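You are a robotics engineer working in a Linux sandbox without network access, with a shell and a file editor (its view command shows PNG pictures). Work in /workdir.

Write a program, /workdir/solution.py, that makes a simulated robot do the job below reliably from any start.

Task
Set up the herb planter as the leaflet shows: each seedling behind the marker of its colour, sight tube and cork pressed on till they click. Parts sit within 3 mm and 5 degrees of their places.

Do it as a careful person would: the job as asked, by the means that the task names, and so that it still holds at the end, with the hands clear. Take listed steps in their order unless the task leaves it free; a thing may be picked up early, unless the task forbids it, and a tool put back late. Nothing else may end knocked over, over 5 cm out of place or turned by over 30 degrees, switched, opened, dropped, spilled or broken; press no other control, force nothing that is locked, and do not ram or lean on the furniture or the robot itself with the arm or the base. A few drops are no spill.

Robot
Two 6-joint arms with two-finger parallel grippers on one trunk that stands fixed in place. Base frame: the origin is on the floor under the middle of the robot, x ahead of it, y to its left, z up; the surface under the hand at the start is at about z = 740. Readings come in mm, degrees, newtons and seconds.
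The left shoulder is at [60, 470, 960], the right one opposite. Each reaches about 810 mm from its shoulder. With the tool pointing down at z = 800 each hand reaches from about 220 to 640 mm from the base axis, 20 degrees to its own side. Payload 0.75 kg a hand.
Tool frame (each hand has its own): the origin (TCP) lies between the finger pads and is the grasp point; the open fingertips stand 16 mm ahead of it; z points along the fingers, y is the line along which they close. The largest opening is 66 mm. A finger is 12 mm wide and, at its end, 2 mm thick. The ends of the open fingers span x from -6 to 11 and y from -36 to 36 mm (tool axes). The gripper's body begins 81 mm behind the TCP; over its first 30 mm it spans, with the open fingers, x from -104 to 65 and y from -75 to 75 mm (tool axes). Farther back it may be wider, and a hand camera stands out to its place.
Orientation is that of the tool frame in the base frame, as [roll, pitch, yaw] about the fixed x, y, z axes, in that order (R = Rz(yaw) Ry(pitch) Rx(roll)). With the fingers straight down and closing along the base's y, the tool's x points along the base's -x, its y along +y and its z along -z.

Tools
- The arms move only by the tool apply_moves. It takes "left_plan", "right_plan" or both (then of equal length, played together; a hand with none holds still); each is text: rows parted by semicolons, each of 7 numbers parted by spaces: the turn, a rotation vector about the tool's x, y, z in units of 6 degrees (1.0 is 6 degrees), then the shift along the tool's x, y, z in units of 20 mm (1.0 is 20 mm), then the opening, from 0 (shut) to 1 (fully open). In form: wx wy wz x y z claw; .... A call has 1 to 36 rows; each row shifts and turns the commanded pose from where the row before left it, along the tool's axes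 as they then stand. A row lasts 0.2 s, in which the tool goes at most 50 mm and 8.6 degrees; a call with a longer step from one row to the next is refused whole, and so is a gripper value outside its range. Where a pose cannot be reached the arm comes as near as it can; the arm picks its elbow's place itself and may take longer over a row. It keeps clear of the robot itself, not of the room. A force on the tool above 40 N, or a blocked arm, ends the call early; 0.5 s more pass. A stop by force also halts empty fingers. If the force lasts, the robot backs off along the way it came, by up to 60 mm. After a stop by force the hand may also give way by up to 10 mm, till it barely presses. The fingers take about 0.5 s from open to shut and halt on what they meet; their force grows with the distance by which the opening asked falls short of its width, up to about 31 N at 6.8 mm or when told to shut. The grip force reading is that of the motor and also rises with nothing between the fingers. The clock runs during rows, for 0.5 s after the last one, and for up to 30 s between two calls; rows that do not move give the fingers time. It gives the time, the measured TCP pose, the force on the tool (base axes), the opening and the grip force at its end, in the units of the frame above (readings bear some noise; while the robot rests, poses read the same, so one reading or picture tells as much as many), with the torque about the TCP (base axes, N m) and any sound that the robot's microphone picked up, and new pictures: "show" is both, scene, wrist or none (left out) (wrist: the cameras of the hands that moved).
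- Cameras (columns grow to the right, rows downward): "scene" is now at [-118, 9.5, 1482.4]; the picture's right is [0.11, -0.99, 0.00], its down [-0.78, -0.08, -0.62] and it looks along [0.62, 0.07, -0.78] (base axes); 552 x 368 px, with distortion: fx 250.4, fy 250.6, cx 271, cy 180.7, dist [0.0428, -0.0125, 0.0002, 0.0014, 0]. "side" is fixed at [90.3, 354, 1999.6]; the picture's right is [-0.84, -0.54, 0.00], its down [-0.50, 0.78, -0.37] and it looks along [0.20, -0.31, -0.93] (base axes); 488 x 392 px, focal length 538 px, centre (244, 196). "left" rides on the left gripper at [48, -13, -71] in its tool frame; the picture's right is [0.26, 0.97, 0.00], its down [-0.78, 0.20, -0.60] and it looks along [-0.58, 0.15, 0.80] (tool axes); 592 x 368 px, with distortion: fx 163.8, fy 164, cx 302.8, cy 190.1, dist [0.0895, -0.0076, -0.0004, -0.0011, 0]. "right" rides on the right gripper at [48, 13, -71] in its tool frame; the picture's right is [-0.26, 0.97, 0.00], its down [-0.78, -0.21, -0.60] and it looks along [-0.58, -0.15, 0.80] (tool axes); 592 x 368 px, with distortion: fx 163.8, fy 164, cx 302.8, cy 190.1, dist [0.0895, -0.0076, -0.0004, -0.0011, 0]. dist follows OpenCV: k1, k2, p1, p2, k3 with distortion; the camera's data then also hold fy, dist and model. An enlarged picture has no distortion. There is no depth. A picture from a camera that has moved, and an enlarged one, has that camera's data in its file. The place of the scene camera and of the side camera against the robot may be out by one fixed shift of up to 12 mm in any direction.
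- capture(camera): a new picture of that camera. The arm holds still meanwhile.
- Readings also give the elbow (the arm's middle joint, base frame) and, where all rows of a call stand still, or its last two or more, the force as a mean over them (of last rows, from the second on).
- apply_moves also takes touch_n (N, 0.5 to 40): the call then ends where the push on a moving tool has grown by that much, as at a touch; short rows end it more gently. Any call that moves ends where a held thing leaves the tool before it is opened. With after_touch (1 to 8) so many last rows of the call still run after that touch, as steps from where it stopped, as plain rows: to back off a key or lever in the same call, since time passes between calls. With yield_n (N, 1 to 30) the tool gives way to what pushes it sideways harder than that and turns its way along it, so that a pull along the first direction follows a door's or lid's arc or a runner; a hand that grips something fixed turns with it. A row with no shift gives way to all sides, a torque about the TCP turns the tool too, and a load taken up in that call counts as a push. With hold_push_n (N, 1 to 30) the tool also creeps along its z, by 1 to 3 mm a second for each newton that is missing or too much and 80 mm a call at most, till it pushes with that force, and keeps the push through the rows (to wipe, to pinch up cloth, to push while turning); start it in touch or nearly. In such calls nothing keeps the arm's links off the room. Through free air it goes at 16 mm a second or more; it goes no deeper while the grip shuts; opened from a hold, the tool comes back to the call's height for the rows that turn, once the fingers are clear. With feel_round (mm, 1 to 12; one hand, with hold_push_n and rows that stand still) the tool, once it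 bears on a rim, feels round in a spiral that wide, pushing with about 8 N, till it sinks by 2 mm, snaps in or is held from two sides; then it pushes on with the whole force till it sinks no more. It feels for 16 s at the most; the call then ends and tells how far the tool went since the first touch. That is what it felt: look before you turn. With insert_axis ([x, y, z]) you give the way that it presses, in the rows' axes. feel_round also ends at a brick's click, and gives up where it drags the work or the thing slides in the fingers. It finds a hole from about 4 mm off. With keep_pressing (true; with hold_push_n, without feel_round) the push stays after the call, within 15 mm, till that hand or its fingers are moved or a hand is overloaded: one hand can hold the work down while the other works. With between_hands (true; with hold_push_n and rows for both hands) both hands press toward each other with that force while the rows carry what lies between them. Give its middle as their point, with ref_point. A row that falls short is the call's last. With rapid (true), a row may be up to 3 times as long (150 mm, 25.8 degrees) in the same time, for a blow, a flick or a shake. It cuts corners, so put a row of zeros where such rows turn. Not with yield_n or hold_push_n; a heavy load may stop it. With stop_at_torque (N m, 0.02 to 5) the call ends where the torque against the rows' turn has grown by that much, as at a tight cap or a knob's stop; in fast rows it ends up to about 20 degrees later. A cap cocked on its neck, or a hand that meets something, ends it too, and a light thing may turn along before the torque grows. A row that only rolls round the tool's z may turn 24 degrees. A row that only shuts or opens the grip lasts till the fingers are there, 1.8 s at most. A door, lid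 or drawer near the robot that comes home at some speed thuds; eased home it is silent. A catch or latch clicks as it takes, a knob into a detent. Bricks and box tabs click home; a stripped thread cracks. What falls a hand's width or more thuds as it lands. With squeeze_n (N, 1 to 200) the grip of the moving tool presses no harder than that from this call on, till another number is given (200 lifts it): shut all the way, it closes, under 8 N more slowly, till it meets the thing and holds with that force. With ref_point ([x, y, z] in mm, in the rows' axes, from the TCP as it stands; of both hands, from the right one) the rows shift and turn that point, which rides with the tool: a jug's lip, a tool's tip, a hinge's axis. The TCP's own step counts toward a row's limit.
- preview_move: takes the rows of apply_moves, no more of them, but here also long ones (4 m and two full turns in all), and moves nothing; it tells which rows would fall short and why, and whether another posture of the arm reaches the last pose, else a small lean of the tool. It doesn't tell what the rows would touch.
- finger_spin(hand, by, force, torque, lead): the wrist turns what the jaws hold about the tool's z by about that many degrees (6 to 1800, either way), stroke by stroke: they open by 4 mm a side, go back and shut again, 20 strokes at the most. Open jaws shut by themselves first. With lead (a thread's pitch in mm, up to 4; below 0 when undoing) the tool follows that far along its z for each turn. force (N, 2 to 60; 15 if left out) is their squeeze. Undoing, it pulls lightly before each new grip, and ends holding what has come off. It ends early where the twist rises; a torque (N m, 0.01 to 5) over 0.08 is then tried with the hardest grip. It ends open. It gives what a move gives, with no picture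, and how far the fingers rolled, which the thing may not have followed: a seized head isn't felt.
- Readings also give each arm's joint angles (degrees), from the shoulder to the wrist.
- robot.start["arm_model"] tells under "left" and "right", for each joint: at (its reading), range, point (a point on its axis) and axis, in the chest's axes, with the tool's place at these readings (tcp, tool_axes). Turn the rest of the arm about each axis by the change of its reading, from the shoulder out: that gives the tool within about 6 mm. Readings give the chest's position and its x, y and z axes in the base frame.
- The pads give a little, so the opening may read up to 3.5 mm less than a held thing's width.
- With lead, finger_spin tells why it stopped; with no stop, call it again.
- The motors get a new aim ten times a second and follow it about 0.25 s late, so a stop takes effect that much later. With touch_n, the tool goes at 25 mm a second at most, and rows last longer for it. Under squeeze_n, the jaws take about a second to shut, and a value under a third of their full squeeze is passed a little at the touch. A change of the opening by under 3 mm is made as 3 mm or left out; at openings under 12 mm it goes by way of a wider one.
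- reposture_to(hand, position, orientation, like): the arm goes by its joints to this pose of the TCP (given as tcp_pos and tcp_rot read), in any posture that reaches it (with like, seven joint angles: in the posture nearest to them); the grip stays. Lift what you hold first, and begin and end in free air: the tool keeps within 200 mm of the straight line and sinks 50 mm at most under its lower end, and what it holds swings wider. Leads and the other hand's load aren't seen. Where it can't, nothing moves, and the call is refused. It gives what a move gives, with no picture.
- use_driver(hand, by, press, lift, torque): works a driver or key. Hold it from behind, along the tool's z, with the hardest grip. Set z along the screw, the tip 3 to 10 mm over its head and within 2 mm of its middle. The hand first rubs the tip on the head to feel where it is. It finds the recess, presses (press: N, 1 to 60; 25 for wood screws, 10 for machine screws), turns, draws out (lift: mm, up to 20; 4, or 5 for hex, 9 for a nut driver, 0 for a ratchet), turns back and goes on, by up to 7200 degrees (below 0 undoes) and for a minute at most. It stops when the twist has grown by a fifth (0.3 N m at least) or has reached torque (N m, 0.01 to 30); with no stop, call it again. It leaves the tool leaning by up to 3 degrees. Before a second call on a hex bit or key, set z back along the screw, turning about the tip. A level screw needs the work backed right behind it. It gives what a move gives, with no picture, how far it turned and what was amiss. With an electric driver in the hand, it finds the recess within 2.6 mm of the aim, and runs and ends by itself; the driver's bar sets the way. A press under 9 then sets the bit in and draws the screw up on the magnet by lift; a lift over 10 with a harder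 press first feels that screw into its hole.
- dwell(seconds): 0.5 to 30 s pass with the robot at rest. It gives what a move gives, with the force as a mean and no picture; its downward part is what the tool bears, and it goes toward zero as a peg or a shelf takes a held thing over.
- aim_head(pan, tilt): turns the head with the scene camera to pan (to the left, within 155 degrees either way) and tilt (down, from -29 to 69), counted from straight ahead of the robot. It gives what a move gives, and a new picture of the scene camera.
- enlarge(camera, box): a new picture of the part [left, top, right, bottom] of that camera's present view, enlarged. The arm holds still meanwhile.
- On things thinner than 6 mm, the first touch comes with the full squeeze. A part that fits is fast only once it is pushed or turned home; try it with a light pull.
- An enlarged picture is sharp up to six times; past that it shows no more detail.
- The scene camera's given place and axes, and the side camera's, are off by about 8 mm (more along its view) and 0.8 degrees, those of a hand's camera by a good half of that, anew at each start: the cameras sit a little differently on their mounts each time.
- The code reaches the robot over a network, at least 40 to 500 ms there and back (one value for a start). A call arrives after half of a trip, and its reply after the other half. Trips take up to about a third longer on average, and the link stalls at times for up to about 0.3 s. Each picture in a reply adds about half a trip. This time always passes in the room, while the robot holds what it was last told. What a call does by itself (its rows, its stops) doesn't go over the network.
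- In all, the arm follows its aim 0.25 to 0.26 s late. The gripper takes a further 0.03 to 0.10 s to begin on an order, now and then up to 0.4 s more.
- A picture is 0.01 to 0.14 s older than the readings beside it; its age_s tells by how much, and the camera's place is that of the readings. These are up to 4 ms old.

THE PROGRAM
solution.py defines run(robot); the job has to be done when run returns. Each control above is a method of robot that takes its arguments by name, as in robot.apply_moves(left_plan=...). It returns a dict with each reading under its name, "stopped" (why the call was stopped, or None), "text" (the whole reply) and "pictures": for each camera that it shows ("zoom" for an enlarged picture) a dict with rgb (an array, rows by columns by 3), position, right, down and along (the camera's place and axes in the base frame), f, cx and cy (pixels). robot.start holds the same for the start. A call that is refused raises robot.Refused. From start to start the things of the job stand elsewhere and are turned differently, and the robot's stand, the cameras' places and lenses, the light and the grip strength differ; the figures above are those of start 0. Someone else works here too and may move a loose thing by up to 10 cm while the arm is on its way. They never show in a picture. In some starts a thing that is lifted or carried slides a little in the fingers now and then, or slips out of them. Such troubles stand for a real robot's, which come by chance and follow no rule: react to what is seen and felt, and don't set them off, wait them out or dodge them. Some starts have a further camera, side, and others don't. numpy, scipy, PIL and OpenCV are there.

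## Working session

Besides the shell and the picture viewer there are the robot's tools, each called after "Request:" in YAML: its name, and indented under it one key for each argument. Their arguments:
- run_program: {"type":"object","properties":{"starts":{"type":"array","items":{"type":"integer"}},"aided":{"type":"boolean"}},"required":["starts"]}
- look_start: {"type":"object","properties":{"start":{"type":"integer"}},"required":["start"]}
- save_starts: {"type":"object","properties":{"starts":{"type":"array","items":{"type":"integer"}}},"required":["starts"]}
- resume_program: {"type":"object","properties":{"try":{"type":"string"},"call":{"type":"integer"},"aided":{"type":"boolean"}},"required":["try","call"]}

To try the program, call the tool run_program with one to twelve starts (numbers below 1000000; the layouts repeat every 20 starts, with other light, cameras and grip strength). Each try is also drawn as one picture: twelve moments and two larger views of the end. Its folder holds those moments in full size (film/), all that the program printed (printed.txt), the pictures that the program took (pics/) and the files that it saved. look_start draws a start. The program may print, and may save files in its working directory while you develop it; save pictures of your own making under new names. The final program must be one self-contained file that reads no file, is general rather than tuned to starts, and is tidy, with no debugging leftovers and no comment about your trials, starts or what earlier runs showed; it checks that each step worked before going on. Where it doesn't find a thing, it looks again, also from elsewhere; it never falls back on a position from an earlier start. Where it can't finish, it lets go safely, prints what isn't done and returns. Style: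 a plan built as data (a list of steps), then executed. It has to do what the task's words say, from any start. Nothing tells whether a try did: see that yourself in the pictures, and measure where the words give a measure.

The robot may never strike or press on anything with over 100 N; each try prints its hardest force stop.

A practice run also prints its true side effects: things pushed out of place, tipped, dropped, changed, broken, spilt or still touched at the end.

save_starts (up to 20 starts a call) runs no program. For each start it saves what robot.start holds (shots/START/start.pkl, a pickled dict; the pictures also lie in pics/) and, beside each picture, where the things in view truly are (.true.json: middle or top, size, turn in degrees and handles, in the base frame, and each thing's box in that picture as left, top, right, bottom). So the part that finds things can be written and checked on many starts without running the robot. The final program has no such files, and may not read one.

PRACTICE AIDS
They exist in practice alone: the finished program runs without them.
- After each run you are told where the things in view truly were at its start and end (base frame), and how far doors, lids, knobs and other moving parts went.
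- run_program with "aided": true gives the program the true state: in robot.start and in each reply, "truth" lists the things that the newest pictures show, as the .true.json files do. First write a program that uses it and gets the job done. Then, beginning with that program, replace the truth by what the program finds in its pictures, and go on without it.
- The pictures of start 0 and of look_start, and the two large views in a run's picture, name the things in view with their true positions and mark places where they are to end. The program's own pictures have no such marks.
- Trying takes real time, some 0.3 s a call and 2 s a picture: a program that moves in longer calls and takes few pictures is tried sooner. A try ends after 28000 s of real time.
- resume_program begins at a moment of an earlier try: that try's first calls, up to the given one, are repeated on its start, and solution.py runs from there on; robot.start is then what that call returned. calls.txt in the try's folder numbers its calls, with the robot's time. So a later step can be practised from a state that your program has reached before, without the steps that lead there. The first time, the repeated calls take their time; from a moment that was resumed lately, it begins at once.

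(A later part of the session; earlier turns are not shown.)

Request:
run_program:
  starts: [326,346,330,332,331,339,328,336,334,338,323,366]
  aided: true

```text
start 326: the program ran to its end; ended at 1241 s after 770 calls; force stops 0; side effects: none; picture: runs/039_start326/film.png
truly, at the start (base frame, mm): level float middle [490.0, 245.0, 785.0], turned -90.0 degrees; bamboo deck middle [494.0, 45.0, 763.0], turned -90.0 degrees; slotted plant pot middle [405.0, 240.0, 771.0], turned -90.0 degrees; basil seedling middle [405.0, -73.0, 790.0], turned -90.0 degrees; basil marker middle [630.0, -160.0, 779.0], turned -90.0 degrees; slotted plant pot middle [405.0, 157.0, 771.0], turned -90.0 degrees; chives seedling middle [405.0, -143.0, 797.0], turned -90.0 degrees; chives marker middle [490.0, -160.0, 779.0], turned -90.0 degrees; slotted plant pot middle [405.0, 74.0, 771.0], turned -90.0 degrees; parsley seedling middle [405.0, -3.0, 787.0], turned -90.0 degrees; parsley marker middle [560.0, -160.0, 779.0], turned -90.0 degrees; clear sight tube middle [635.0, 245.0, 774.0], turned -90.0 degrees; cork stopper middle [565.0, 247.0, 765.0], turned -90.0 degrees; knurled gland nut middle [433.0, -275.0, 747.0], turned -90.0 degrees; knurled gland nut middle [502.0, -275.0, 747.0], turned -90.0 degrees; knurled gland nut middle [571.0, -275.0, 747.0], turned -90.0 degrees
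truly, at the end (base frame, mm): level float middle [609.0, 168.0, 792.0], turned -84.0 degrees; bamboo deck middle [609.0, 45.0, 807.0], turned -90.0 degrees; slotted plant pot middle [609.0, 115.0, 805.0], turned 147.0 degrees; basil seedling middle [610.0, 115.0, 828.0], turned -95.0 degrees; basil marker middle [566.0, 114.0, 807.0], turned -90.0 degrees; slotted plant pot middle [608.0, 44.0, 805.0], turned -22.0 degrees; chives seedling middle [608.0, 45.0, 835.0], turned -45.0 degrees; chives marker middle [566.0, 44.0, 807.0], turned -90.0 degrees; slotted plant pot middle [609.0, -25.0, 805.0], turned -25.0 degrees; parsley seedling middle [609.0, -25.0, 825.0], turned -45.0 degrees; parsley marker middle [565.0, -25.0, 807.0], turned -90.0 degrees; clear sight tube middle [609.0, 168.0, 835.0], turned -90.0 degrees; cork stopper middle [609.0, -78.0, 813.0], turned -165.0 degrees; green index cap middle [412.0, -452.0, 747.0], turned -90.0 degrees; red index cap middle [412.0, -512.0, 747.0], turned -90.0 degrees; knurled gland nut middle [433.0, -275.0, 747.0], turned -90.0 degrees

start 346: the program ran to its end; ended at 2107 s after 947 calls; force stops 0; side effects: none; picture: runs/039_start346/film.png
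truly, at the start (base frame, mm): level float middle [490.0, 245.0, 785.0], turned -90.0 degrees; bamboo deck middle [494.0, 45.0, 763.0], turned -90.0 degrees; slotted plant pot middle [405.0, 240.0, 771.0], turned -90.0 degrees; basil seedling middle [405.0, -73.0, 790.0], turned -90.0 degrees; basil marker middle [630.0, -160.0, 779.0], turned -90.0 degrees; slotted plant pot middle [405.0, 157.0, 771.0], turned -90.0 degrees; chives seedling middle [405.0, -143.0, 797.0], turned -90.0 degrees; chives marker middle [490.0, -160.0, 779.0], turned -90.0 degrees; slotted plant pot middle [405.0, 74.0, 771.0], turned -90.0 degrees; parsley seedling middle [405.0, -3.0, 787.0], turned -90.0 degrees; parsley marker middle [560.0, -160.0, 779.0], turned -90.0 degrees; clear sight tube middle [635.0, 245.0, 774.0], turned -90.0 degrees; cork stopper middle [565.0, 247.0, 765.0], turned -90.0 degrees; knurled gland nut middle [433.0, -275.0, 747.0], turned -90.0 degrees; potting board middle [530.0, 45.0, 754.0], turned -90.0 degrees; knurled gland nut middle [502.0, -275.0, 747.0], turned -90.0 degrees
truly, at the end (base frame, mm): level float middle [610.0, 167.0, 792.0], turned -85.0 degrees; bamboo deck middle [610.0, 44.0, 807.0], turned -90.0 degrees; slotted plant pot middle [611.0, 113.0, 805.0], turned -62.0 degrees; basil seedling middle [611.0, 113.0, 828.0], turned -36.0 degrees; basil marker middle [566.0, 114.0, 807.0], turned -91.0 degrees; slotted plant pot middle [611.0, 43.0, 805.0], turned -23.0 degrees; chives seedling middle [611.0, 42.0, 835.0], turned -46.0 degrees; chives marker middle [572.0, 43.0, 825.0], turned -153.0 degrees; slotted plant pot middle [611.0, -25.0, 805.0], turned -44.0 degrees; parsley seedling middle [611.0, -25.0, 825.0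], turned -44.0 degrees; parsley marker middle [558.0, -160.0, 779.0], turned -90.0 degrees; clear sight tube middle [611.0, 167.0, 835.0], turned -91.0 degrees; cork stopper middle [610.0, -79.0, 813.0], turned -167.0 degrees; green index cap middle [412.0, -452.0, 747.0], turned -90.0 degrees; red index cap middle [412.0, -512.0, 747.0], turned -90.0 degrees; knurled gland nut middle [433.0, -275.0, 747.0], turned -90.0 degrees

start 330: the program ran to its end; ended at 931 s after 600 calls; force stops 0; side effects: none; picture: runs/039_start330/film.png
truly, at the start (base frame, mm): level float middle [440.0, 245.0, 785.0], turned -90.0 degrees; bamboo deck middle [444.0, 45.0, 763.0], turned -90.0 degrees; slotted plant pot middle [355.0, 240.0, 771.0], turned -90.0 degrees; basil seedling middle [355.0, -73.0, 790.0], turned -90.0 degrees; basil marker middle [580.0, -160.0, 779.0], turned -90.0 degrees; slotted plant pot middle [355.0, 157.0, 771.0], turned -90.0 degrees; chives seedling middle [355.0, -143.0, 797.0], turned -90.0 degrees; chives marker middle [440.0, -160.0, 779.0], turned -90.0 degrees; slotted plant pot middle [355.0, 74.0, 771.0], turned -90.0 degrees; parsley seedling middle [355.0, -3.0, 787.0], turned -90.0 degrees; parsley marker middle [510.0, -160.0, 779.0], turned -90.0 degrees; clear sight tube middle [585.0, 245.0, 774.0], turned -90.0 degrees; cork stopper middle [515.0, 247.0, 765.0], turned -90.0 degrees; potting board middle [480.0, 45.0, 754.0], turned -90.0 degrees; blue planter trough middle [553.0, 45.0, 777.0], turned -90.0 degrees; knurled gland nut middle [383.0, -275.0, 747.0], turned -90.0 degrees
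truly, at the end (base frame, mm): level float middle [560.0, 168.0, 792.0], turned -90.0 degrees; bamboo deck middle [560.0, 44.0, 807.0], turned -90.0 degrees; slotted plant pot middle [561.0, 114.0, 805.0], turned -150.0 degrees; basil seedling middle [562.0, 115.0, 828.0], turned -84.0 degrees; basil marker middle [516.0, 115.0, 807.0], turned -91.0 degrees; slotted plant pot middle [561.0, 44.0, 805.0], turned -23.0 degrees; chives seedling middle [561.0, 44.0, 835.0], turned -47.0 degrees; chives marker middle [515.0, 46.0, 807.0], turned -90.0 degrees; slotted plant pot middle [560.0, -25.0, 805.0], turned -49.0 degrees; parsley seedling middle [561.0, -25.0, 825.0], turned -64.0 degrees; parsley marker middle [514.0, -25.0, 807.0], turned -90.0 degrees; clear sight tube middle [561.0, 167.0, 835.0], turned -99.0 degrees; cork stopper middle [560.0, -79.0, 813.0], turned -170.0 degrees; green index cap middle [362.0, -452.0, 747.0], turned -90.0 degrees; red index cap middle [362.0, -512.0, 747.0], turned -90.0 degrees; knurled gland nut middle [383.0, -275.0, 747.0], turned -90.0 degrees

start 332: the program ran to its end; ended at 1068 s after 673 calls; force stops 0; side effects: none; picture: runs/039_start332/film.png
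truly, at the start (base frame, mm): level float middle [440.0, 245.0, 785.0], turned -90.0 degrees; bamboo deck middle [444.0, 45.0, 763.0], turned -90.0 degrees; slotted plant pot middle [355.0, 240.0, 771.0], turned -90.0 degrees; basil seedling middle [355.0, -73.0, 790.0], turned -90.0 degrees; basil marker middle [580.0, -160.0, 779.0], turned -90.0 degrees; slotted plant pot middle [355.0, 157.0, 771.0], turned -90.0 degrees; chives seedling middle [355.0, -143.0, 797.0], turned -90.0 degrees; chives marker middle [440.0, -160.0, 779.0], turned -90.0 degrees; slotted plant pot middle [355.0, 74.0, 771.0], turned -90.0 degrees; parsley seedling middle [355.0, -3.0, 787.0], turned -90.0 degrees; parsley marker middle [510.0, -160.0, 779.0], turned -90.0 degrees; clear sight tube middle [585.0, 245.0, 774.0], turned -90.0 degrees; cork stopper middle [515.0, 247.0, 765.0], turned -90.0 degrees; knurled gland nut middle [383.0, -275.0, 747.0], turned -90.0 degrees; potting board middle [480.0, 45.0, 754.0], turned -90.0 degrees; blue planter trough middle [553.0, 45.0, 777.0], turned -90.0 degrees
truly, at the end (base frame, mm): level float middle [560.0, 168.0, 792.0], turned -88.0 degrees; bamboo deck middle [559.0, 45.0, 807.0], turned -90.0 degrees; slotted plant pot middle [560.0, 115.0, 805.0], turned -139.0 degrees; basil seedling middle [560.0, 114.0, 828.0], turned -94.0 degrees; basil marker middle [516.0, 116.0, 807.0], turned -91.0 degrees; slotted plant pot middle [559.0, 45.0, 805.0], turned -141.0 degrees; chives seedling middle [559.0, 45.0, 835.0], turned -45.0 degrees; chives marker middle [516.0, 46.0, 807.0], turned -90.0 degrees; slotted plant pot middle [560.0, -25.0, 805.0], turned -44.0 degrees; parsley seedling middle [560.0, -24.0, 825.0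], turned -55.0 degrees; parsley marker middle [516.0, -24.0, 807.0], turned -90.0 degrees; clear sight tube middle [559.0, 168.0, 835.0], turned -91.0 degrees; cork stopper middle [559.0, -78.0, 813.0], turned -142.0 degrees; green index cap middle [362.0, -452.0, 747.0], turned -90.0 degrees; red index cap middle [362.0, -512.0, 747.0], turned -90.0 degrees; knurled gland nut middle [383.0, -275.0, 747.0], turned -90.0 degrees

start 331: the program ran to its end; ended at 1253 s after 737 calls; force stops 0; side effects: none; picture: runs/039_start331/film.png
truly, at the start (base frame, mm): level float middle [440.0, 195.0, 785.0], turned -90.0 degrees; bamboo deck middle [444.0, -5.0, 763.0], turned -90.0 degrees; slotted plant pot middle [355.0, 190.0, 771.0], turned -90.0 degrees; basil seedling middle [355.0, -123.0, 790.0], turned -90.0 degrees; basil marker middle [580.0, -210.0, 779.0], turned -90.0 degrees; slotted plant pot middle [355.0, 107.0, 771.0], turned -90.0 degrees; chives seedling middle [355.0, -193.0, 797.0], turned -90.0 degrees; chives marker middle [440.0, -210.0, 779.0], turned -90.0 degrees; slotted plant pot middle [355.0, 24.0, 771.0], turned -90.0 degrees; parsley seedling middle [355.0, -53.0, 787.0], turned -90.0 degrees; parsley marker middle [510.0, -210.0, 779.0], turned -90.0 degrees; clear sight tube middle [585.0, 195.0, 774.0], turned -90.0 degrees; cork stopper middle [515.0, 197.0, 765.0], turned -90.0 degrees; knurled gland nut middle [383.0, -325.0, 747.0], turned -90.0 degrees; knurled gland nut middle [452.0, -325.0, 747.0], turned -90.0 degrees; potting board middle [480.0, -5.0, 754.0], turned -90.0 degrees
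truly, at the end (base frame, mm): level float middle [560.0, 120.0, 792.0], turned -94.0 degrees; bamboo deck middle [557.0, -3.0, 807.0], turned -91.0 degrees; slotted plant pot middle [557.0, 67.0, 805.0], turned -52.0 degrees; basil seedling middle [558.0, 66.0, 828.0], turned -86.0 degrees; basil marker middle [514.0, 67.0, 807.0], turned -91.0 degrees; slotted plant pot middle [557.0, -3.0, 805.0], turned -119.0 degrees; chives seedling middle [558.0, -4.0, 835.0], turned -46.0 degrees; chives marker middle [513.0, -2.0, 807.0], turned -90.0 degrees; slotted plant pot middle [556.0, -72.0, 805.0], turned -90.0 degrees; parsley seedling middle [556.0, -71.0, 825.0], turned -65.0 degrees; parsley marker middle [512.0, -72.0, 807.0], turned -90.0 degrees; clear sight tube middle [558.0, 120.0, 835.0], turned -100.0 degrees; cork stopper middle [555.0, -126.0, 813.0], turned -178.0 degrees; knurled gland nut middle [383.0, -325.0, 747.0], turned -90.0 degrees; green index cap middle [362.0, -502.0, 747.0], turned -90.0 degrees; knurled gland nut middle [452.0, -325.0, 747.0], turned -90.0 degrees

start 339: the program ran to its end; ended at 1170 s after 738 calls; force stops 0; side effects: none; picture: runs/039_start339/film.png
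truly, at the start (base frame, mm): level float middle [440.0, 195.0, 785.0], turned -90.0 degrees; bamboo deck middle [444.0, -5.0, 763.0], turned -90.0 degrees; slotted plant pot middle [355.0, 190.0, 771.0], turned -90.0 degrees; basil seedling middle [355.0, -123.0, 790.0], turned -90.0 degrees; basil marker middle [580.0, -210.0, 779.0], turned -90.0 degrees; slotted plant pot middle [355.0, 107.0, 771.0], turned -90.0 degrees; chives seedling middle [355.0, -193.0, 797.0], turned -90.0 degrees; chives marker middle [440.0, -210.0, 779.0], turned -90.0 degrees; slotted plant pot middle [355.0, 24.0, 771.0], turned -90.0 degrees; parsley seedling middle [355.0, -53.0, 787.0], turned -90.0 degrees; parsley marker middle [510.0, -210.0, 779.0], turned -90.0 degrees; clear sight tube middle [585.0, 195.0, 774.0], turned -90.0 degrees; cork stopper middle [515.0, 197.0, 765.0], turned -90.0 degrees; potting board middle [480.0, -5.0, 754.0], turned -90.0 degrees; blue planter trough middle [553.0, -5.0, 777.0], turned -90.0 degrees; knurled gland nut middle [383.0, -325.0, 747.0], turned -90.0 degrees
truly, at the end (base frame, mm): level float middle [560.0, 118.0, 792.0], turned -90.0 degrees; bamboo deck middle [560.0, -6.0, 807.0], turned -90.0 degrees; slotted plant pot middle [561.0, 64.0, 805.0], turned -62.0 degrees; basil seedling middle [561.0, 64.0, 828.0], turned -95.0 degrees; basil marker middle [516.0, 64.0, 807.0], turned -93.0 degrees; slotted plant pot middle [561.0, -6.0, 805.0], turned -91.0 degrees; chives seedling middle [561.0, -7.0, 835.0], turned -46.0 degrees; chives marker middle [515.0, -5.0, 807.0], turned -90.0 degrees; slotted plant pot middle [560.0, -76.0, 805.0], turned -91.0 degrees; parsley seedling middle [560.0, -76.0, 825.0],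 turned -116.0 degrees; parsley marker middle [516.0, -76.0, 807.0], turned -90.0 degrees; clear sight tube middle [561.0, 117.0, 835.0], turned -100.0 degrees; cork stopper middle [560.0, -129.0, 813.0], turned -156.0 degrees; knurled gland nut middle [383.0, -325.0, 747.0], turned -90.0 degrees; green index cap middle [362.0, -502.0, 747.0], turned -90.0 degrees; knurled gland nut middle [452.0, -325.0, 747.0], turned -90.0 degrees

start 328: the program ran to its end; ended at 1103 s after 715 calls; force stops 0; side effects: none; picture: runs/039_start328/film.png
truly, at the start (base frame, mm): level float middle [440.0, 145.0, 785.0], turned -90.0 degrees; bamboo deck middle [444.0, -55.0, 763.0], turned -90.0 degrees; slotted plant pot middle [355.0, 140.0, 771.0], turned -90.0 degrees; basil seedling middle [355.0, -173.0, 790.0], turned -90.0 degrees; basil marker middle [580.0, -260.0, 779.0], turned -90.0 degrees; slotted plant pot middle [355.0, 57.0, 771.0], turned -90.0 degrees; chives seedling middle [355.0, -243.0, 797.0], turned -90.0 degrees; chives marker middle [440.0, -260.0, 779.0], turned -90.0 degrees; slotted plant pot middle [355.0, -26.0, 771.0], turned -90.0 degrees; parsley seedling middle [355.0, -103.0, 787.0], turned -90.0 degrees; parsley marker middle [510.0, -260.0, 779.0], turned -90.0 degrees; clear sight tube middle [585.0, 145.0, 774.0], turned -90.0 degrees; cork stopper middle [515.0, 147.0, 765.0], turned -90.0 degrees; knurled gland nut middle [383.0, -375.0, 747.0], turned -90.0 degrees; knurled gland nut middle [452.0, -375.0, 747.0], turned -90.0 degrees; potting board middle [480.0, -55.0, 754.0], turned -90.0 degrees
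truly, at the end (base frame, mm): level float middle [560.0, 68.0, 792.0], turned -110.0 degrees; bamboo deck middle [559.0, -55.0, 807.0], turned -90.0 degrees; slotted plant pot middle [560.0, 14.0, 805.0], turned -109.0 degrees; basil seedling middle [560.0, 14.0, 828.0], turned -95.0 degrees; basil marker middle [515.0, 15.0, 807.0], turned -89.0 degrees; slotted plant pot middle [560.0, -56.0, 805.0], turned -121.0 degrees; chives seedling middle [560.0, -56.0, 835.0], turned -35.0 degrees; chives marker middle [515.0, -56.0, 807.0], turned -90.0 degrees; slotted plant pot middle [560.0, -126.0, 805.0], turned 135.0 degrees; parsley seedling middle [560.0, -126.0, 825.0], turned -106.0 degrees; parsley marker middle [515.0, -125.0, 807.0], turned -90.0 degrees; clear sight tube middle [560.0, 68.0, 835.0], turned -90.0 degrees; cork stopper middle [559.0, -178.0, 813.0], turned 154.0 degrees; knurled gland nut middle [383.0, -375.0, 747.0], turned -90.0 degrees; knurled gland nut middle [452.0, -375.0, 747.0], turned -90.0 degrees; green index cap middle [362.0, -552.0, 747.0], turned -90.0 degrees

start 336: the program ran to its end; ended at 1050 s after 624 calls; force stops 0; side effects: none; picture: runs/039_start336/film.png
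truly, at the start (base frame, mm): level float middle [440.0, 145.0, 785.0], turned -90.0 degrees; bamboo deck middle [444.0, -55.0, 763.0], turned -90.0 degrees; slotted plant pot middle [355.0, 140.0, 771.0], turned -90.0 degrees; basil seedling middle [355.0, -173.0, 790.0], turned -90.0 degrees; basil marker middle [580.0, -260.0, 779.0], turned -90.0 degrees; slotted plant pot middle [355.0, 57.0, 771.0], turned -90.0 degrees; chives seedling middle [355.0, -243.0, 797.0], turned -90.0 degrees; chives marker middle [440.0, -260.0, 779.0], turned -90.0 degrees; slotted plant pot middle [355.0, -26.0, 771.0], turned -90.0 degrees; parsley seedling middle [355.0, -103.0, 787.0], turned -90.0 degrees; parsley marker middle [510.0, -260.0, 779.0], turned -90.0 degrees; clear sight tube middle [585.0, 145.0, 774.0], turned -90.0 degrees; cork stopper middle [515.0, 147.0, 765.0], turned -90.0 degrees; knurled gland nut middle [383.0, -375.0, 747.0], turned -90.0 degrees; potting board middle [480.0, -55.0, 754.0], turned -90.0 degrees; knurled gland nut middle [452.0, -375.0, 747.0], turned -90.0 degrees
truly, at the end (base frame, mm): level float middle [560.0, 67.0, 792.0], turned -81.0 degrees; bamboo deck middle [561.0, -55.0, 807.0], turned -90.0 degrees; slotted plant pot middle [562.0, 14.0, 805.0], turned -112.0 degrees; basil seedling middle [562.0, 14.0, 828.0], turned -94.0 degrees; basil marker middle [516.0, 15.0, 807.0], turned -90.0 degrees; slotted plant pot middle [562.0, -55.0, 805.0], turned -120.0 degrees; chives seedling middle [562.0, -55.0, 835.0], turned -144.0 degrees; chives marker middle [516.0, -56.0, 807.0], turned -90.0 degrees; slotted plant pot middle [562.0, -125.0, 805.0], turned -99.0 degrees; parsley seedling middle [562.0, -125.0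, 825.0], turned -105.0 degrees; parsley marker middle [517.0, -125.0, 807.0], turned -90.0 degrees; clear sight tube middle [561.0, 68.0, 835.0], turned -91.0 degrees; cork stopper middle [562.0, -178.0, 813.0], turned 177.0 degrees; knurled gland nut middle [383.0, -375.0, 747.0], turned -90.0 degrees; knurled gland nut middle [452.0, -375.0, 747.0], turned -90.0 degrees; green index cap middle [362.0, -552.0, 747.0], turned -90.0 degrees

start 334: the program ran to its end; ended at 876 s after 573 calls; force stops 0; side effects: none; picture: runs/039_start334/film.png
truly, at the start (base frame, mm): level float middle [390.0, 95.0, 785.0], turned -90.0 degrees; bamboo deck middle [394.0, -105.0, 763.0], turned -90.0 degrees; slotted plant pot middle [305.0, 90.0, 771.0], turned -90.0 degrees; basil seedling middle [305.0, -223.0, 790.0], turned -90.0 degrees; basil marker middle [530.0, -310.0, 779.0], turned -90.0 degrees; slotted plant pot middle [305.0, 7.0, 771.0], turned -90.0 degrees; chives seedling middle [305.0, -293.0, 797.0], turned -90.0 degrees; chives marker middle [390.0, -310.0, 779.0], turned -90.0 degrees; slotted plant pot middle [305.0, -76.0, 771.0], turned -90.0 degrees; parsley seedling middle [305.0, -153.0, 787.0], turned -90.0 degrees; parsley marker middle [460.0, -310.0, 779.0], turned -90.0 degrees; clear sight tube middle [535.0, 95.0, 774.0], turned -90.0 degrees; cork stopper middle [465.0, 97.0, 765.0], turned -90.0 degrees; potting board middle [430.0, -105.0, 754.0], turned -90.0 degrees; blue planter trough middle [503.0, -105.0, 777.0], turned -90.0 degrees; knurled gland nut middle [333.0, -425.0, 747.0], turned -90.0 degrees
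truly, at the end (base frame, mm): level float middle [510.0, 18.0, 792.0], turned -110.0 degrees; bamboo deck middle [510.0, -105.0, 807.0], turned -90.0 degrees; slotted plant pot middle [511.0, -35.0, 805.0], turned -111.0 degrees; basil seedling middle [510.0, -34.0, 828.0], turned -37.0 degrees; basil marker middle [466.0, -34.0, 807.0], turned -90.0 degrees; slotted plant pot middle [510.0, -105.0, 805.0], turned -110.0 degrees; chives seedling middle [510.0, -106.0, 835.0], turned -96.0 degrees; chives marker middle [466.0, -104.0, 807.0], turned -91.0 degrees; slotted plant pot middle [511.0, -174.0, 805.0], turned -100.0 degrees; parsley seedling middle [511.0, -174.0, 825.0], turned -106.0 degrees; parsley marker middle [466.0, -175.0, 807.0], turned -90.0 degrees; clear sight tube middle [509.0, 18.0, 835.0], turned -100.0 degrees; cork stopper middle [511.0, -228.0, 813.0], turned -20.0 degrees; knurled gland nut middle [333.0, -425.0, 747.0], turned -90.0 degrees; knurled gland nut middle [402.0, -425.0, 747.0], turned -90.0 degrees; knurled gland nut middle [471.0, -425.0, 747.0], turned -90.0 degrees

start 338: the program ran to its end; ended at 1082 s after 722 calls; force stops 0; side effects: none; picture: runs/039_start338/film.png
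truly, at the start (base frame, mm): level float middle [390.0, 95.0, 785.0], turned -90.0 degrees; bamboo deck middle [394.0, -105.0, 763.0], turned -90.0 degrees; slotted plant pot middle [305.0, 90.0, 771.0], turned -90.0 degrees; basil seedling middle [305.0, -223.0, 790.0], turned -90.0 degrees; basil marker middle [530.0, -310.0, 779.0], turned -90.0 degrees; slotted plant pot middle [305.0, 7.0, 771.0], turned -90.0 degrees; chives seedling middle [305.0, -293.0, 797.0], turned -90.0 degrees; chives marker middle [390.0, -310.0, 779.0], turned -90.0 degrees; slotted plant pot middle [305.0, -76.0, 771.0], turned -90.0 degrees; parsley seedling middle [305.0, -153.0, 787.0], turned -90.0 degrees; parsley marker middle [460.0, -310.0, 779.0], turned -90.0 degrees; clear sight tube middle [535.0, 95.0, 774.0], turned -90.0 degrees; cork stopper middle [465.0, 97.0, 765.0], turned -90.0 degrees; potting board middle [430.0, -105.0, 754.0], turned -90.0 degrees; knurled gland nut middle [333.0, -425.0, 747.0], turned -90.0 degrees; blue planter trough middle [503.0, -105.0, 777.0], turned -90.0 degrees
truly, at the end (base frame, mm): level float middle [511.0, 18.0, 792.0], turned -101.0 degrees; bamboo deck middle [511.0, -106.0, 807.0], turned -90.0 degrees; slotted plant pot middle [511.0, -37.0, 805.0], turned -113.0 degrees; basil seedling middle [512.0, -37.0, 828.0], turned -31.0 degrees; basil marker middle [467.0, -35.0, 807.0], turned -90.0 degrees; slotted plant pot middle [511.0, -107.0, 805.0], turned -111.0 degrees; chives seedling middle [511.0, -106.0, 835.0], turned -47.0 degrees; chives marker middle [466.0, -106.0, 807.0], turned -90.0 degrees; slotted plant pot middle [511.0, -177.0, 805.0], turned -90.0 degrees; parsley seedling middle [510.0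, -177.0, 825.0], turned -112.0 degrees; parsley marker middle [466.0, -176.0, 807.0], turned -90.0 degrees; clear sight tube middle [511.0, 17.0, 835.0], turned -100.0 degrees; cork stopper middle [511.0, -229.0, 813.0], turned -179.0 degrees; knurled gland nut middle [333.0, -425.0, 747.0], turned -90.0 degrees; knurled gland nut middle [402.0, -425.0, 747.0], turned -90.0 degrees; knurled gland nut middle [471.0, -425.0, 747.0], turned -90.0 degrees

start 323: the program ran to its end; ended at 1007 s after 602 calls; force stops 0; side effects: none; picture: runs/039_start323/film.png
truly, at the start (base frame, mm): level float middle [390.0, 145.0, 785.0], turned -90.0 degrees; bamboo deck middle [394.0, -55.0, 763.0], turned -90.0 degrees; slotted plant pot middle [305.0, 140.0, 771.0], turned -90.0 degrees; basil seedling middle [305.0, -173.0, 790.0], turned -90.0 degrees; basil marker middle [530.0, -260.0, 779.0], turned -90.0 degrees; slotted plant pot middle [305.0, 57.0, 771.0], turned -90.0 degrees; chives seedling middle [305.0, -243.0, 797.0], turned -90.0 degrees; chives marker middle [390.0, -260.0, 779.0], turned -90.0 degrees; slotted plant pot middle [305.0, -26.0, 771.0], turned -90.0 degrees; parsley seedling middle [305.0, -103.0, 787.0], turned -90.0 degrees; parsley marker middle [460.0, -260.0, 779.0], turned -90.0 degrees; clear sight tube middle [535.0, 145.0, 774.0], turned -90.0 degrees; cork stopper middle [465.0, 147.0, 765.0], turned -90.0 degrees; potting board middle [430.0, -55.0, 754.0], turned -90.0 degrees; blue planter trough middle [503.0, -55.0, 777.0], turned -90.0 degrees; knurled gland nut middle [333.0, -375.0, 747.0], turned -90.0 degrees
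truly, at the end (base frame, mm): level float middle [510.0, 68.0, 792.0], turned -89.0 degrees; bamboo deck middle [509.0, -56.0, 807.0], turned -90.0 degrees; slotted plant pot middle [509.0, 13.0, 805.0], turned -111.0 degrees; basil seedling middle [508.0, 13.0, 828.0], turned -94.0 degrees; basil marker middle [465.0, 14.0, 807.0], turned -90.0 degrees; slotted plant pot middle [509.0, -56.0, 805.0], turned -105.0 degrees; chives seedling middle [509.0, -56.0, 835.0], turned -45.0 degrees; chives marker middle [465.0, -55.0, 807.0], turned -90.0 degrees; slotted plant pot middle [509.0, -126.0, 805.0], turned -99.0 degrees; parsley seedling middle [510.0, -125.0, 825.0], turned -105.0 degrees; parsley marker middle [465.0, -126.0, 807.0], turned -90.0 degrees; clear sight tube middle [509.0, 67.0, 835.0], turned -79.0 degrees; cork stopper middle [509.0, -179.0, 813.0], turned 178.0 degrees; knurled gland nut middle [333.0, -375.0, 747.0], turned -90.0 degrees; knurled gland nut middle [402.0, -375.0, 747.0], turned -90.0 degrees; green index cap middle [312.0, -552.0, 747.0], turned -90.0 degrees

start 366: the program ran to its end; ended at 1778 s after 964 calls; force stops 0; side effects: none; picture: runs/039_start366/film.png
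truly, at the start (base frame, mm): level float middle [490.0, 245.0, 785.0], turned -90.0 degrees; bamboo deck middle [494.0, 45.0, 763.0], turned -90.0 degrees; slotted plant pot middle [405.0, 240.0, 771.0], turned -90.0 degrees; basil seedling middle [405.0, -73.0, 790.0], turned -90.0 degrees; basil marker middle [630.0, -160.0, 779.0], turned -90.0 degrees; slotted plant pot middle [405.0, 157.0, 771.0], turned -90.0 degrees; chives seedling middle [405.0, -143.0, 797.0], turned -90.0 degrees; chives marker middle [490.0, -160.0, 779.0], turned -90.0 degrees; slotted plant pot middle [405.0, 74.0, 771.0], turned -90.0 degrees; parsley seedling middle [405.0, -3.0, 787.0], turned -90.0 degrees; parsley marker middle [560.0, -160.0, 779.0], turned -90.0 degrees; clear sight tube middle [635.0, 245.0, 774.0], turned -90.0 degrees; cork stopper middle [565.0, 247.0, 765.0], turned -90.0 degrees; potting board middle [530.0, 45.0, 754.0], turned -90.0 degrees; knurled gland nut middle [433.0, -275.0, 747.0], turned -90.0 degrees; blue planter trough middle [603.0, 45.0, 777.0], turned -90.0 degrees
truly, at the end (base frame, mm): level float middle [606.0, 164.0, 792.0], turned -90.0 degrees; bamboo deck middle [601.0, 41.0, 807.0], turned -92.0 degrees; slotted plant pot middle [603.0, 110.0, 805.0], turned -46.0 degrees; basil seedling middle [603.0, 110.0, 828.0], turned -97.0 degrees; basil marker middle [560.0, 112.0, 807.0], turned -91.0 degrees; slotted plant pot middle [602.0, 41.0, 805.0], turned -24.0 degrees; chives seedling middle [602.0, 40.0, 835.0], turned -48.0 degrees; chives marker middle [557.0, 43.0, 807.0], turned -92.0 degrees; slotted plant pot middle [599.0, -29.0, 805.0], turned -46.0 degrees; parsley seedling middle [600.0, -29.0, 825.0],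 turned -46.0 degrees; parsley marker middle [554.0, -28.0, 807.0], turned -90.0 degrees; clear sight tube middle [605.0, 164.0, 835.0], turned -92.0 degrees; cork stopper middle [597.0, -82.0, 813.0], turned -166.0 degrees; green index cap middle [412.0, -452.0, 747.0], turned -90.0 degrees; red index cap middle [412.0, -512.0, 747.0], turned -90.0 degrees; knurled gland nut middle [433.0, -275.0, 747.0], turned -90.0 degrees
```

```bash
cd /workdir; N=12 W=130 dev/tr '039*' | grep -v "^#[0-9]* survey missing \[\] *$\|END real\|planter is set" ; cat dev/lg; grep -n "FETCH.*marker\|PUT.*marker\|PUT stop" runs/039_start346/dev.txt | cut -c1-120 | head -20
```

```text
== 039_start323
Trouble: the left camera does not show the tube where it was
#127 search tube 0.99/0r 0.78/0r 0.77/0r 0.62/0r 
#602 survey missing [] float 0.00
== 039_start326
#770 survey missing [] float 0.00
== 039_start328
 #346 ['stopped in row 13 (right hand): the held thing left the tool; the commanded pose is now the measured one']
#346 SLIP pot at [ 568.8 -124.2 822.6] from [366.8 -27.4 752. ] ['travel', 'arrive', 'put'] F [3.7 3.1 0.7]
Trouble: the pot has slipped out of the right hand
#352 search pot 0.55/0r 0.43/0r 0.36/0r 0.36/0r 
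#352 survey missing ['pot'] float 0.00
 TILTED slotted plant pot [444.0, -95.0, 775.0] -136.0 74
CRASH Traceback (most recent call last):
 File "solution.py", line 2377, in _succ
 try: action(*args)
 ~~~~~~^^^^^^^
 File "solution.py", line 2165, in recover
== 039_start330
#600 survey missing [] float 0.00
== 039_start331
Trouble: the left hand cannot reach that far
#124 survey missing ['deck'] 
#737 survey missing [] float 0.00
== 039_start332
 #68 ['stopped in row 8 (left hand): the held thing left the tool; the commanded pose is now the measured one']
#68 SLIP deck at [456.9 40.3 780.8] from [454.8 41.1 752. ] ['move', 'fetch', 'advance'] F [ 0.7 -1.1 -3.4]
Trouble: the deck has slipped out of the left hand
#74 search deck 0.98/0r 0.98/0a 0.98/0a 0.65/0r 
Trouble: the left camera does not show the cork where it was
#191 search cork 0.94/0r 0.46/0r 0.42/0r 0.41/0r 
#191 survey missing [] float 0.00
== 039_start334
#7 survey missing ['basil marker', 'chives marker', 'parsley marker', 'float', 'tube', 'cork'] 
CRASH Traceback (most recent call last):
 File "solution.py", line 2377, in _succ
 try: action(*args)
 ~~~~~~^^^^^^^
 File "solution.py", line 2165, in recover
 self.survey()
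 ~~~~~~~~~~~^^
 File "solution.py", line 1857, in survey
 self.bench.survey([hand.part for hand in self.hands])
 ~~~~~~~~~~~~~~~~~^^^^^^^^^^^^^^^^^^^^^^^^^^^^^^^^^^^^
 File "solution.py", line 2280, in g
== 039_start336
#624 survey missing [] float 0.00
== 039_start338
 #492 ['stopped in row 7 (right hand): the held thing left the tool; the commanded pose is now the measured one']
#492 SLIP basil seedling at [ 297.6 -208.6 785.9] from [ 295. -214.4 752. ] ['move', 'fetch', 'advance'] F [ 0.1 -0.2 -3.4]
Trouble: the basil seedling has slipped out of the right hand
#501 search basil seedling 0.98/0r 0.63/0r 0.34/0r 0.34/0r 
#501 survey missing [] float 0.00
== 039_start339
#738 survey missing [] float 0.00
== 039_start346
Trouble: the left camera does not show the deck where it was
#69 search deck 0.99/0r 0.7/86a 0.7/85a 0.67/85a 
#601 SLIP chives marker at [563.9 19.8 805.4] from [ 481.8 -179.3 752. ] ['move', 'enters', '<genexpr>'] F [ 7.2 8.2 -0.8]
Trouble: the chives marker has slipped out of the right hand
#607 search chives marker 0.0/0r 0.0/0r 0.0/0r 0.0/0r 
#607 survey missing ['chives marker'] float 0.00
 TILTED chives marker [572.0, 43.0, 825.0] -153.0 19
CRASH Traceback (most recent call last):
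 File "solution.py", line 2377, in _succ
 try: action(*args)
 ~~~~~~^^^^^^^
== 039_start366
Trouble: the left hand cannot reach that far
#124 search cork 0.55/0r 0.42/0r 0.35/0r 0.23/0r 
#124 survey missing ['deck', 'cork'] cork 0.26
CRASH Traceback (most recent call last):
 File "solution.py", line 2377, in _succ
 try: action(*args)
 ~~~~~~^^^^^^^
 File "solution.py", line 2165, in recover
 self.survey()
 ~~~~~~~~~~~^^
 File "solution.py", line 1857, in survey
#!/bin/bash
# lg RUN FROM TO : compact log
f=$(ls /workdir/runs/$1/dev.txt 2>/dev/null || echo /workdir/runs/$1/printed.txt)
awk -v a=${2:-0} -v b=${3:-99999} '{ if (match($0,/#[0-9]+/)) n=substr($0,RSTART+1,RLENGTH-1)+0; if (n>=a && n<=b) print }' $f | sed -E 's/ +/ /g; s/\[ /[/g; s/-0\. /0 /g; s/-0\.\]/0]/g; s/([0-9])\. /\1 /g; s/([0-9])\. ?\]/\1]/g; s/ \]/]/g' | cut -c1-${W:-190}
98:#186 PUT stop (np.float64(-45.0), np.float64(-20.0), np.float64(0.0)) gap 30.5 h-57 t19
260:#489 FETCH basil marker [ 622.8 -181.5  752. ] lean 0 right h-2 t40 t 941.2
267:#504 PUT stop (-44.6, -70.0, 28) gap 34.8 h0 t42
284:#535 FETCH basil marker [561.2 -44.7 780. ] lean 0 left h-7 t50 t 1033.8
291:#551 PUT basil marker  gap 34.8 h-7 t54
304:#580 FETCH chives marker [ 483.1 -179.9  752. ] lean 0 right h14 t50 t 1130.0
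311:#597 PUT chives marker  gap 31.0 h15 t52
```

```bash
cd /workdir && grep -A22 -m1 CRASH runs/039_start328/dev.txt | tail -7; echo; W=150 dev/lg 039_start346 578 606; echo; grep -v "^ " runs/039_start346/dev.txt | sed -n '/^#607/,$p' | grep -v "CRASH\|Traceback\|^Index" | cut -c1-140 | head -12; echo; W=150 dev/lg 039_start334 0 8 | grep -v "^ " | head
```

```text
    f = io.BytesIO(); _P(f).dump(dict(what=name, bench=s, part=part, view=view, camera=camera, masks=a[0], area=a[1], call=CALLS[0], truth=TRUTH.get('now'))); SEARCH.append(f.getvalue()); pickle.dump(SEARCH, open('search.pkl', 'wb'))
                                                                                                                ~^^^
IndexError: tuple index out of range

#355    search pot 0.75/0r 0.61/0r 0.41/0r 0.32/0r 
#355 survey missing ['pot'] float 0.00
   TILTED slotted plant pot [444.0, -95.0, 775.0] -136.0 74

#580 fit1 left d=[-0.2 -0.6 -0.2 0.1 -0.3 0.1] 0.94 | basil marker [1.1 -1 0.1 0.6 -1.2 -0.2] 356/0.96
#580 off [1.1 -0.7 0.1 0.6 -1.2 -0.2] gap 47.8 F [2.1 -1.7 -2.9]
#580 FETCH chives marker [483.1 -179.9 752] lean 0 right h14 t50 t 1130.0
#583 fit2 right d=[-2.2 -0.6 -1.3 0 0.6 0.2] 0.88 | chives marker [-0.3 0.6 0 0 0 -0.1] 129/0.91
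#587 fit1 right d=[-0.8 0.1 -0.3 -0.1 0 -0.1] 0.94 | chives marker [-1 0 0 0 0 0.3] 341/0.96
#591 line_up 4 [0 -0.2 0 -0.6 0.1 0] up 4.5
#592 sink 1 [0.5 0.5 0.3 -0.5 -0.2 0] F [-0.3 -0.8 2]
#593 shut 33.4
#595 fit1 right d=[-0.4 -0.1 0.1 0.1 0.1 0.1] 0.98 | chives marker [-0.2 -2 0.7 -0.5 2 1.8] 283/0.96
#597 PUT chives marker gap 31.0 h15 t52
#600 fit3 right d=[4.3 -1.3 1.9 0.1 -0.3 3.7] 0.88 | trough [-0.4 -0.6 0 0 0 3.1] 1069/0.89 | chives marker [1.1 -1.2 -2.1 8.1 -2.5 4.3] 291/0.59
#600 off [3.6 -1.3 23.9 -1.8 -3.1 -12.4] gap 30.7 F [-4 -5.8 0.1]
#601 SLIP chives marker at [563.9 19.8 805.4] from [481.8 -179.3 752] ['move', 'enters', '<genexpr>'] F [7.2 8.2 -0.8]
Trouble: the chives marker has slipped out of the right hand

#607    search chives marker 0.0/0r 0.0/0r 0.0/0r 0.0/0r 
#607 survey missing ['chives marker'] float 0.00

#610    search chives marker 0.0/0r 0.0/0r 0.0/0r 0.0/0r 
#610 survey missing ['chives marker'] float 0.00

#613    search chives marker 0.0/0r 0.0/0r 0.0/0r 0.0/0r 
#613 survey missing ['chives marker'] float 0.00

#616    search chives marker 0.0/0r 0.0/0r 0.0/0r 0.0/0r 
#616 survey missing ['chives marker'] float 0.00


#7 survey missing ['basil marker', 'chives marker', 'parsley marker', 'float', 'tube', 'cork'] 
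CRASH Traceback (most recent call last):
IndexError: tuple index out of range
```

```bash
cd /workdir && W=160 dev/lg 039_start366 78 126 | grep -v "^ \|CRASH"; echo; W=160 dev/lg 039_start331 100 125 | grep -v "^ \|CRASH"
```

```text
#79 fit1 left d=[0.8 0.3 -0.1 0 0 -0.1] 0.91 | trough [0 -0.1 0 0 0 -0.2] 1115/0.95 | deck [0 0 0.1 0 -0.1 0] 1521/0.88
#79 off [2.2 -0.2 37.4 -0.2 -0.4 0.1] gap 53.8 F [1.8 -1.1 -2.9]
#80 line_up 1 [0.3 0 0 -0.1 0.2 0] up 8.9
#81 sink 1 [0.4 0 -5.8 0.3 0.7 -0.2] F [-8.5 4.3 -1.9]
#84 fit1 left d=[-0.8 -0.5 -0.2 0.1 -0.4 -0.2] 0.91 | trough [-0.5 0 0 0 0 0] 1212/0.93 | deck [0 0.2 0.1 0.3 -0.1 0.1] 1514/0.86
#84 off [-0.6 -0.4 22.9 0.1 0.4 -0.5] gap 53.8 F [-8.5 4.3 -1.9]
#88 fit1 left d=[0.4 -0.4 0.2 0.1 0.5 0.1] 0.88 | trough [0.2 -0.3 0 0 0 0] 1137/0.89 | deck [0.1 0 0 0 0 0] 1472/0.87
#88 off [2.1 -3.2 18.4 -2 0 -0.3] gap 53.8 F [9.6 -6.1 -3.2]
#89 line_up 1 [0.3 -0.1 0 0.5 0.5 0] up 5.6
#93 sink 4 [1.1 -0.6 0 0.5 0.3 -0.1] F [0.1 0 5]
#97 fit1 left d=[-0.6 -0.1 0.2 0 -0.5 -0.3] 0.90 | trough [-0.8 -0.1 0 0 0 -0.2] 1235/0.93 | deck [-0.1 0 -0.1 -0.1 -1.6 0] 1499/0.87
#97 off [1.5 -3.1 22.7 -2.4 -2.8 -0.4] gap 53.8 F [8.4 -5.8 -1.6]
#99 line_up 2 [0.2 0.1 0 -0.5 0 0] up 7.8
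#104 sink 5 [1 -0.9 -2.9 -0.4 -0.1 -0.1] F [-3.2 1.3 7.4]
#108 fit2 left d=[0.7 0.1 -0.6 0.1 0.6 0.4] 0.90 | trough [0.4 -0.2 0 0 0 0] 1195/0.93 | deck [0.1 0 -0.6 -0.5 -7.2 0.1] 1511/0.88
#108 off [2.9 -1.7 20.1 -2 -7.3 0.5] gap 53.8 F [6.4 -2.9 -3.4]
#110 line_up 2 [0.1 -0.1 0 0.2 -0.2 0] up 3.2
#115 sink 5 [0.1 -0.5 -4.3 0.4 0 0.3] F [3.2 -3.2 5]
#118 fit1 left d=[0.9 -0.7 0.2 0.2 0.5 0.5] 0.91 | trough [1.4 -0.4 0 0 0 0.5] 1185/0.91 | deck [0.3 -0.1 -0.9 -0.6 -3.9 0.1] 1287/0.86
#118 off [0.8 -1.7 6.1 -0.9 -3.6 0.2] gap 53.8 F [3.2 -3.2 5]
Trouble: the left hand cannot reach that far
#124 search cork 0.55/0r 0.42/0r 0.35/0r 0.23/0r 
#124 survey missing ['deck', 'cork'] cork 0.26
IndexError: tuple index out of range


#102 fit1 left d=[-0.2 -0.2 -0.1 0 -0.1 -0.2] 0.93 | trough [-0.5 0 0 0 0 0.1] 1048/0.95 | deck [0.2 -0.1 -0.2 -0.7 -3.8 0] 1758/0.90
#102 off [3.2 -2.6 16.2 -1.8 -4.3 0.2] gap 53.8 F [7.4 -6.1 -4]
#104 line_up 2 [-0.1 0 0 -0.1 0.1 0.1] up 6.7
#110 sink 6 [0.1 -1 -3 0 0.1 -0.2] F [-1 -0.2 10.5]
#115 fit2 left d=[0.5 0.2 -0.1 0.1 0.6 0.1] 0.92 | trough [0 0.2 0 0 0 0.2] 1075/0.92 | deck [0.2 0.1 0.1 -0.8 -7.2 0] 1806/0.87
#115 off [3.2 0.5 3.9 0.2 -7 -0.1] gap 53.8 F [-7.1 5.6 2.9]
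#116 push 5 [1.2 1.2 -3.7 1.9 -1.5 -0.4] F [-3.4 2.2 4.8]
#119 fit2 left d=[0 0 -0.5 0.2 -0.1 0.2] 0.91 | trough [0.3 -0.2 0 0 0 0] 1103/0.91 | deck [0.2 -0.1 -0.7 1.6 -5.5 -0.4] 1666/0.80
#119 off [3.4 0.8 3.7 0.3 -7 0.1] gap 53.8 F [-3.4 2.2 4.8]
Trouble: the left hand cannot reach that far
#124 survey missing ['deck'] 
#124 PUT stop (np.float64(-45.0), np.float64(-20.0), np.float64(0.0)) gap 53.8 h-1 t1
```

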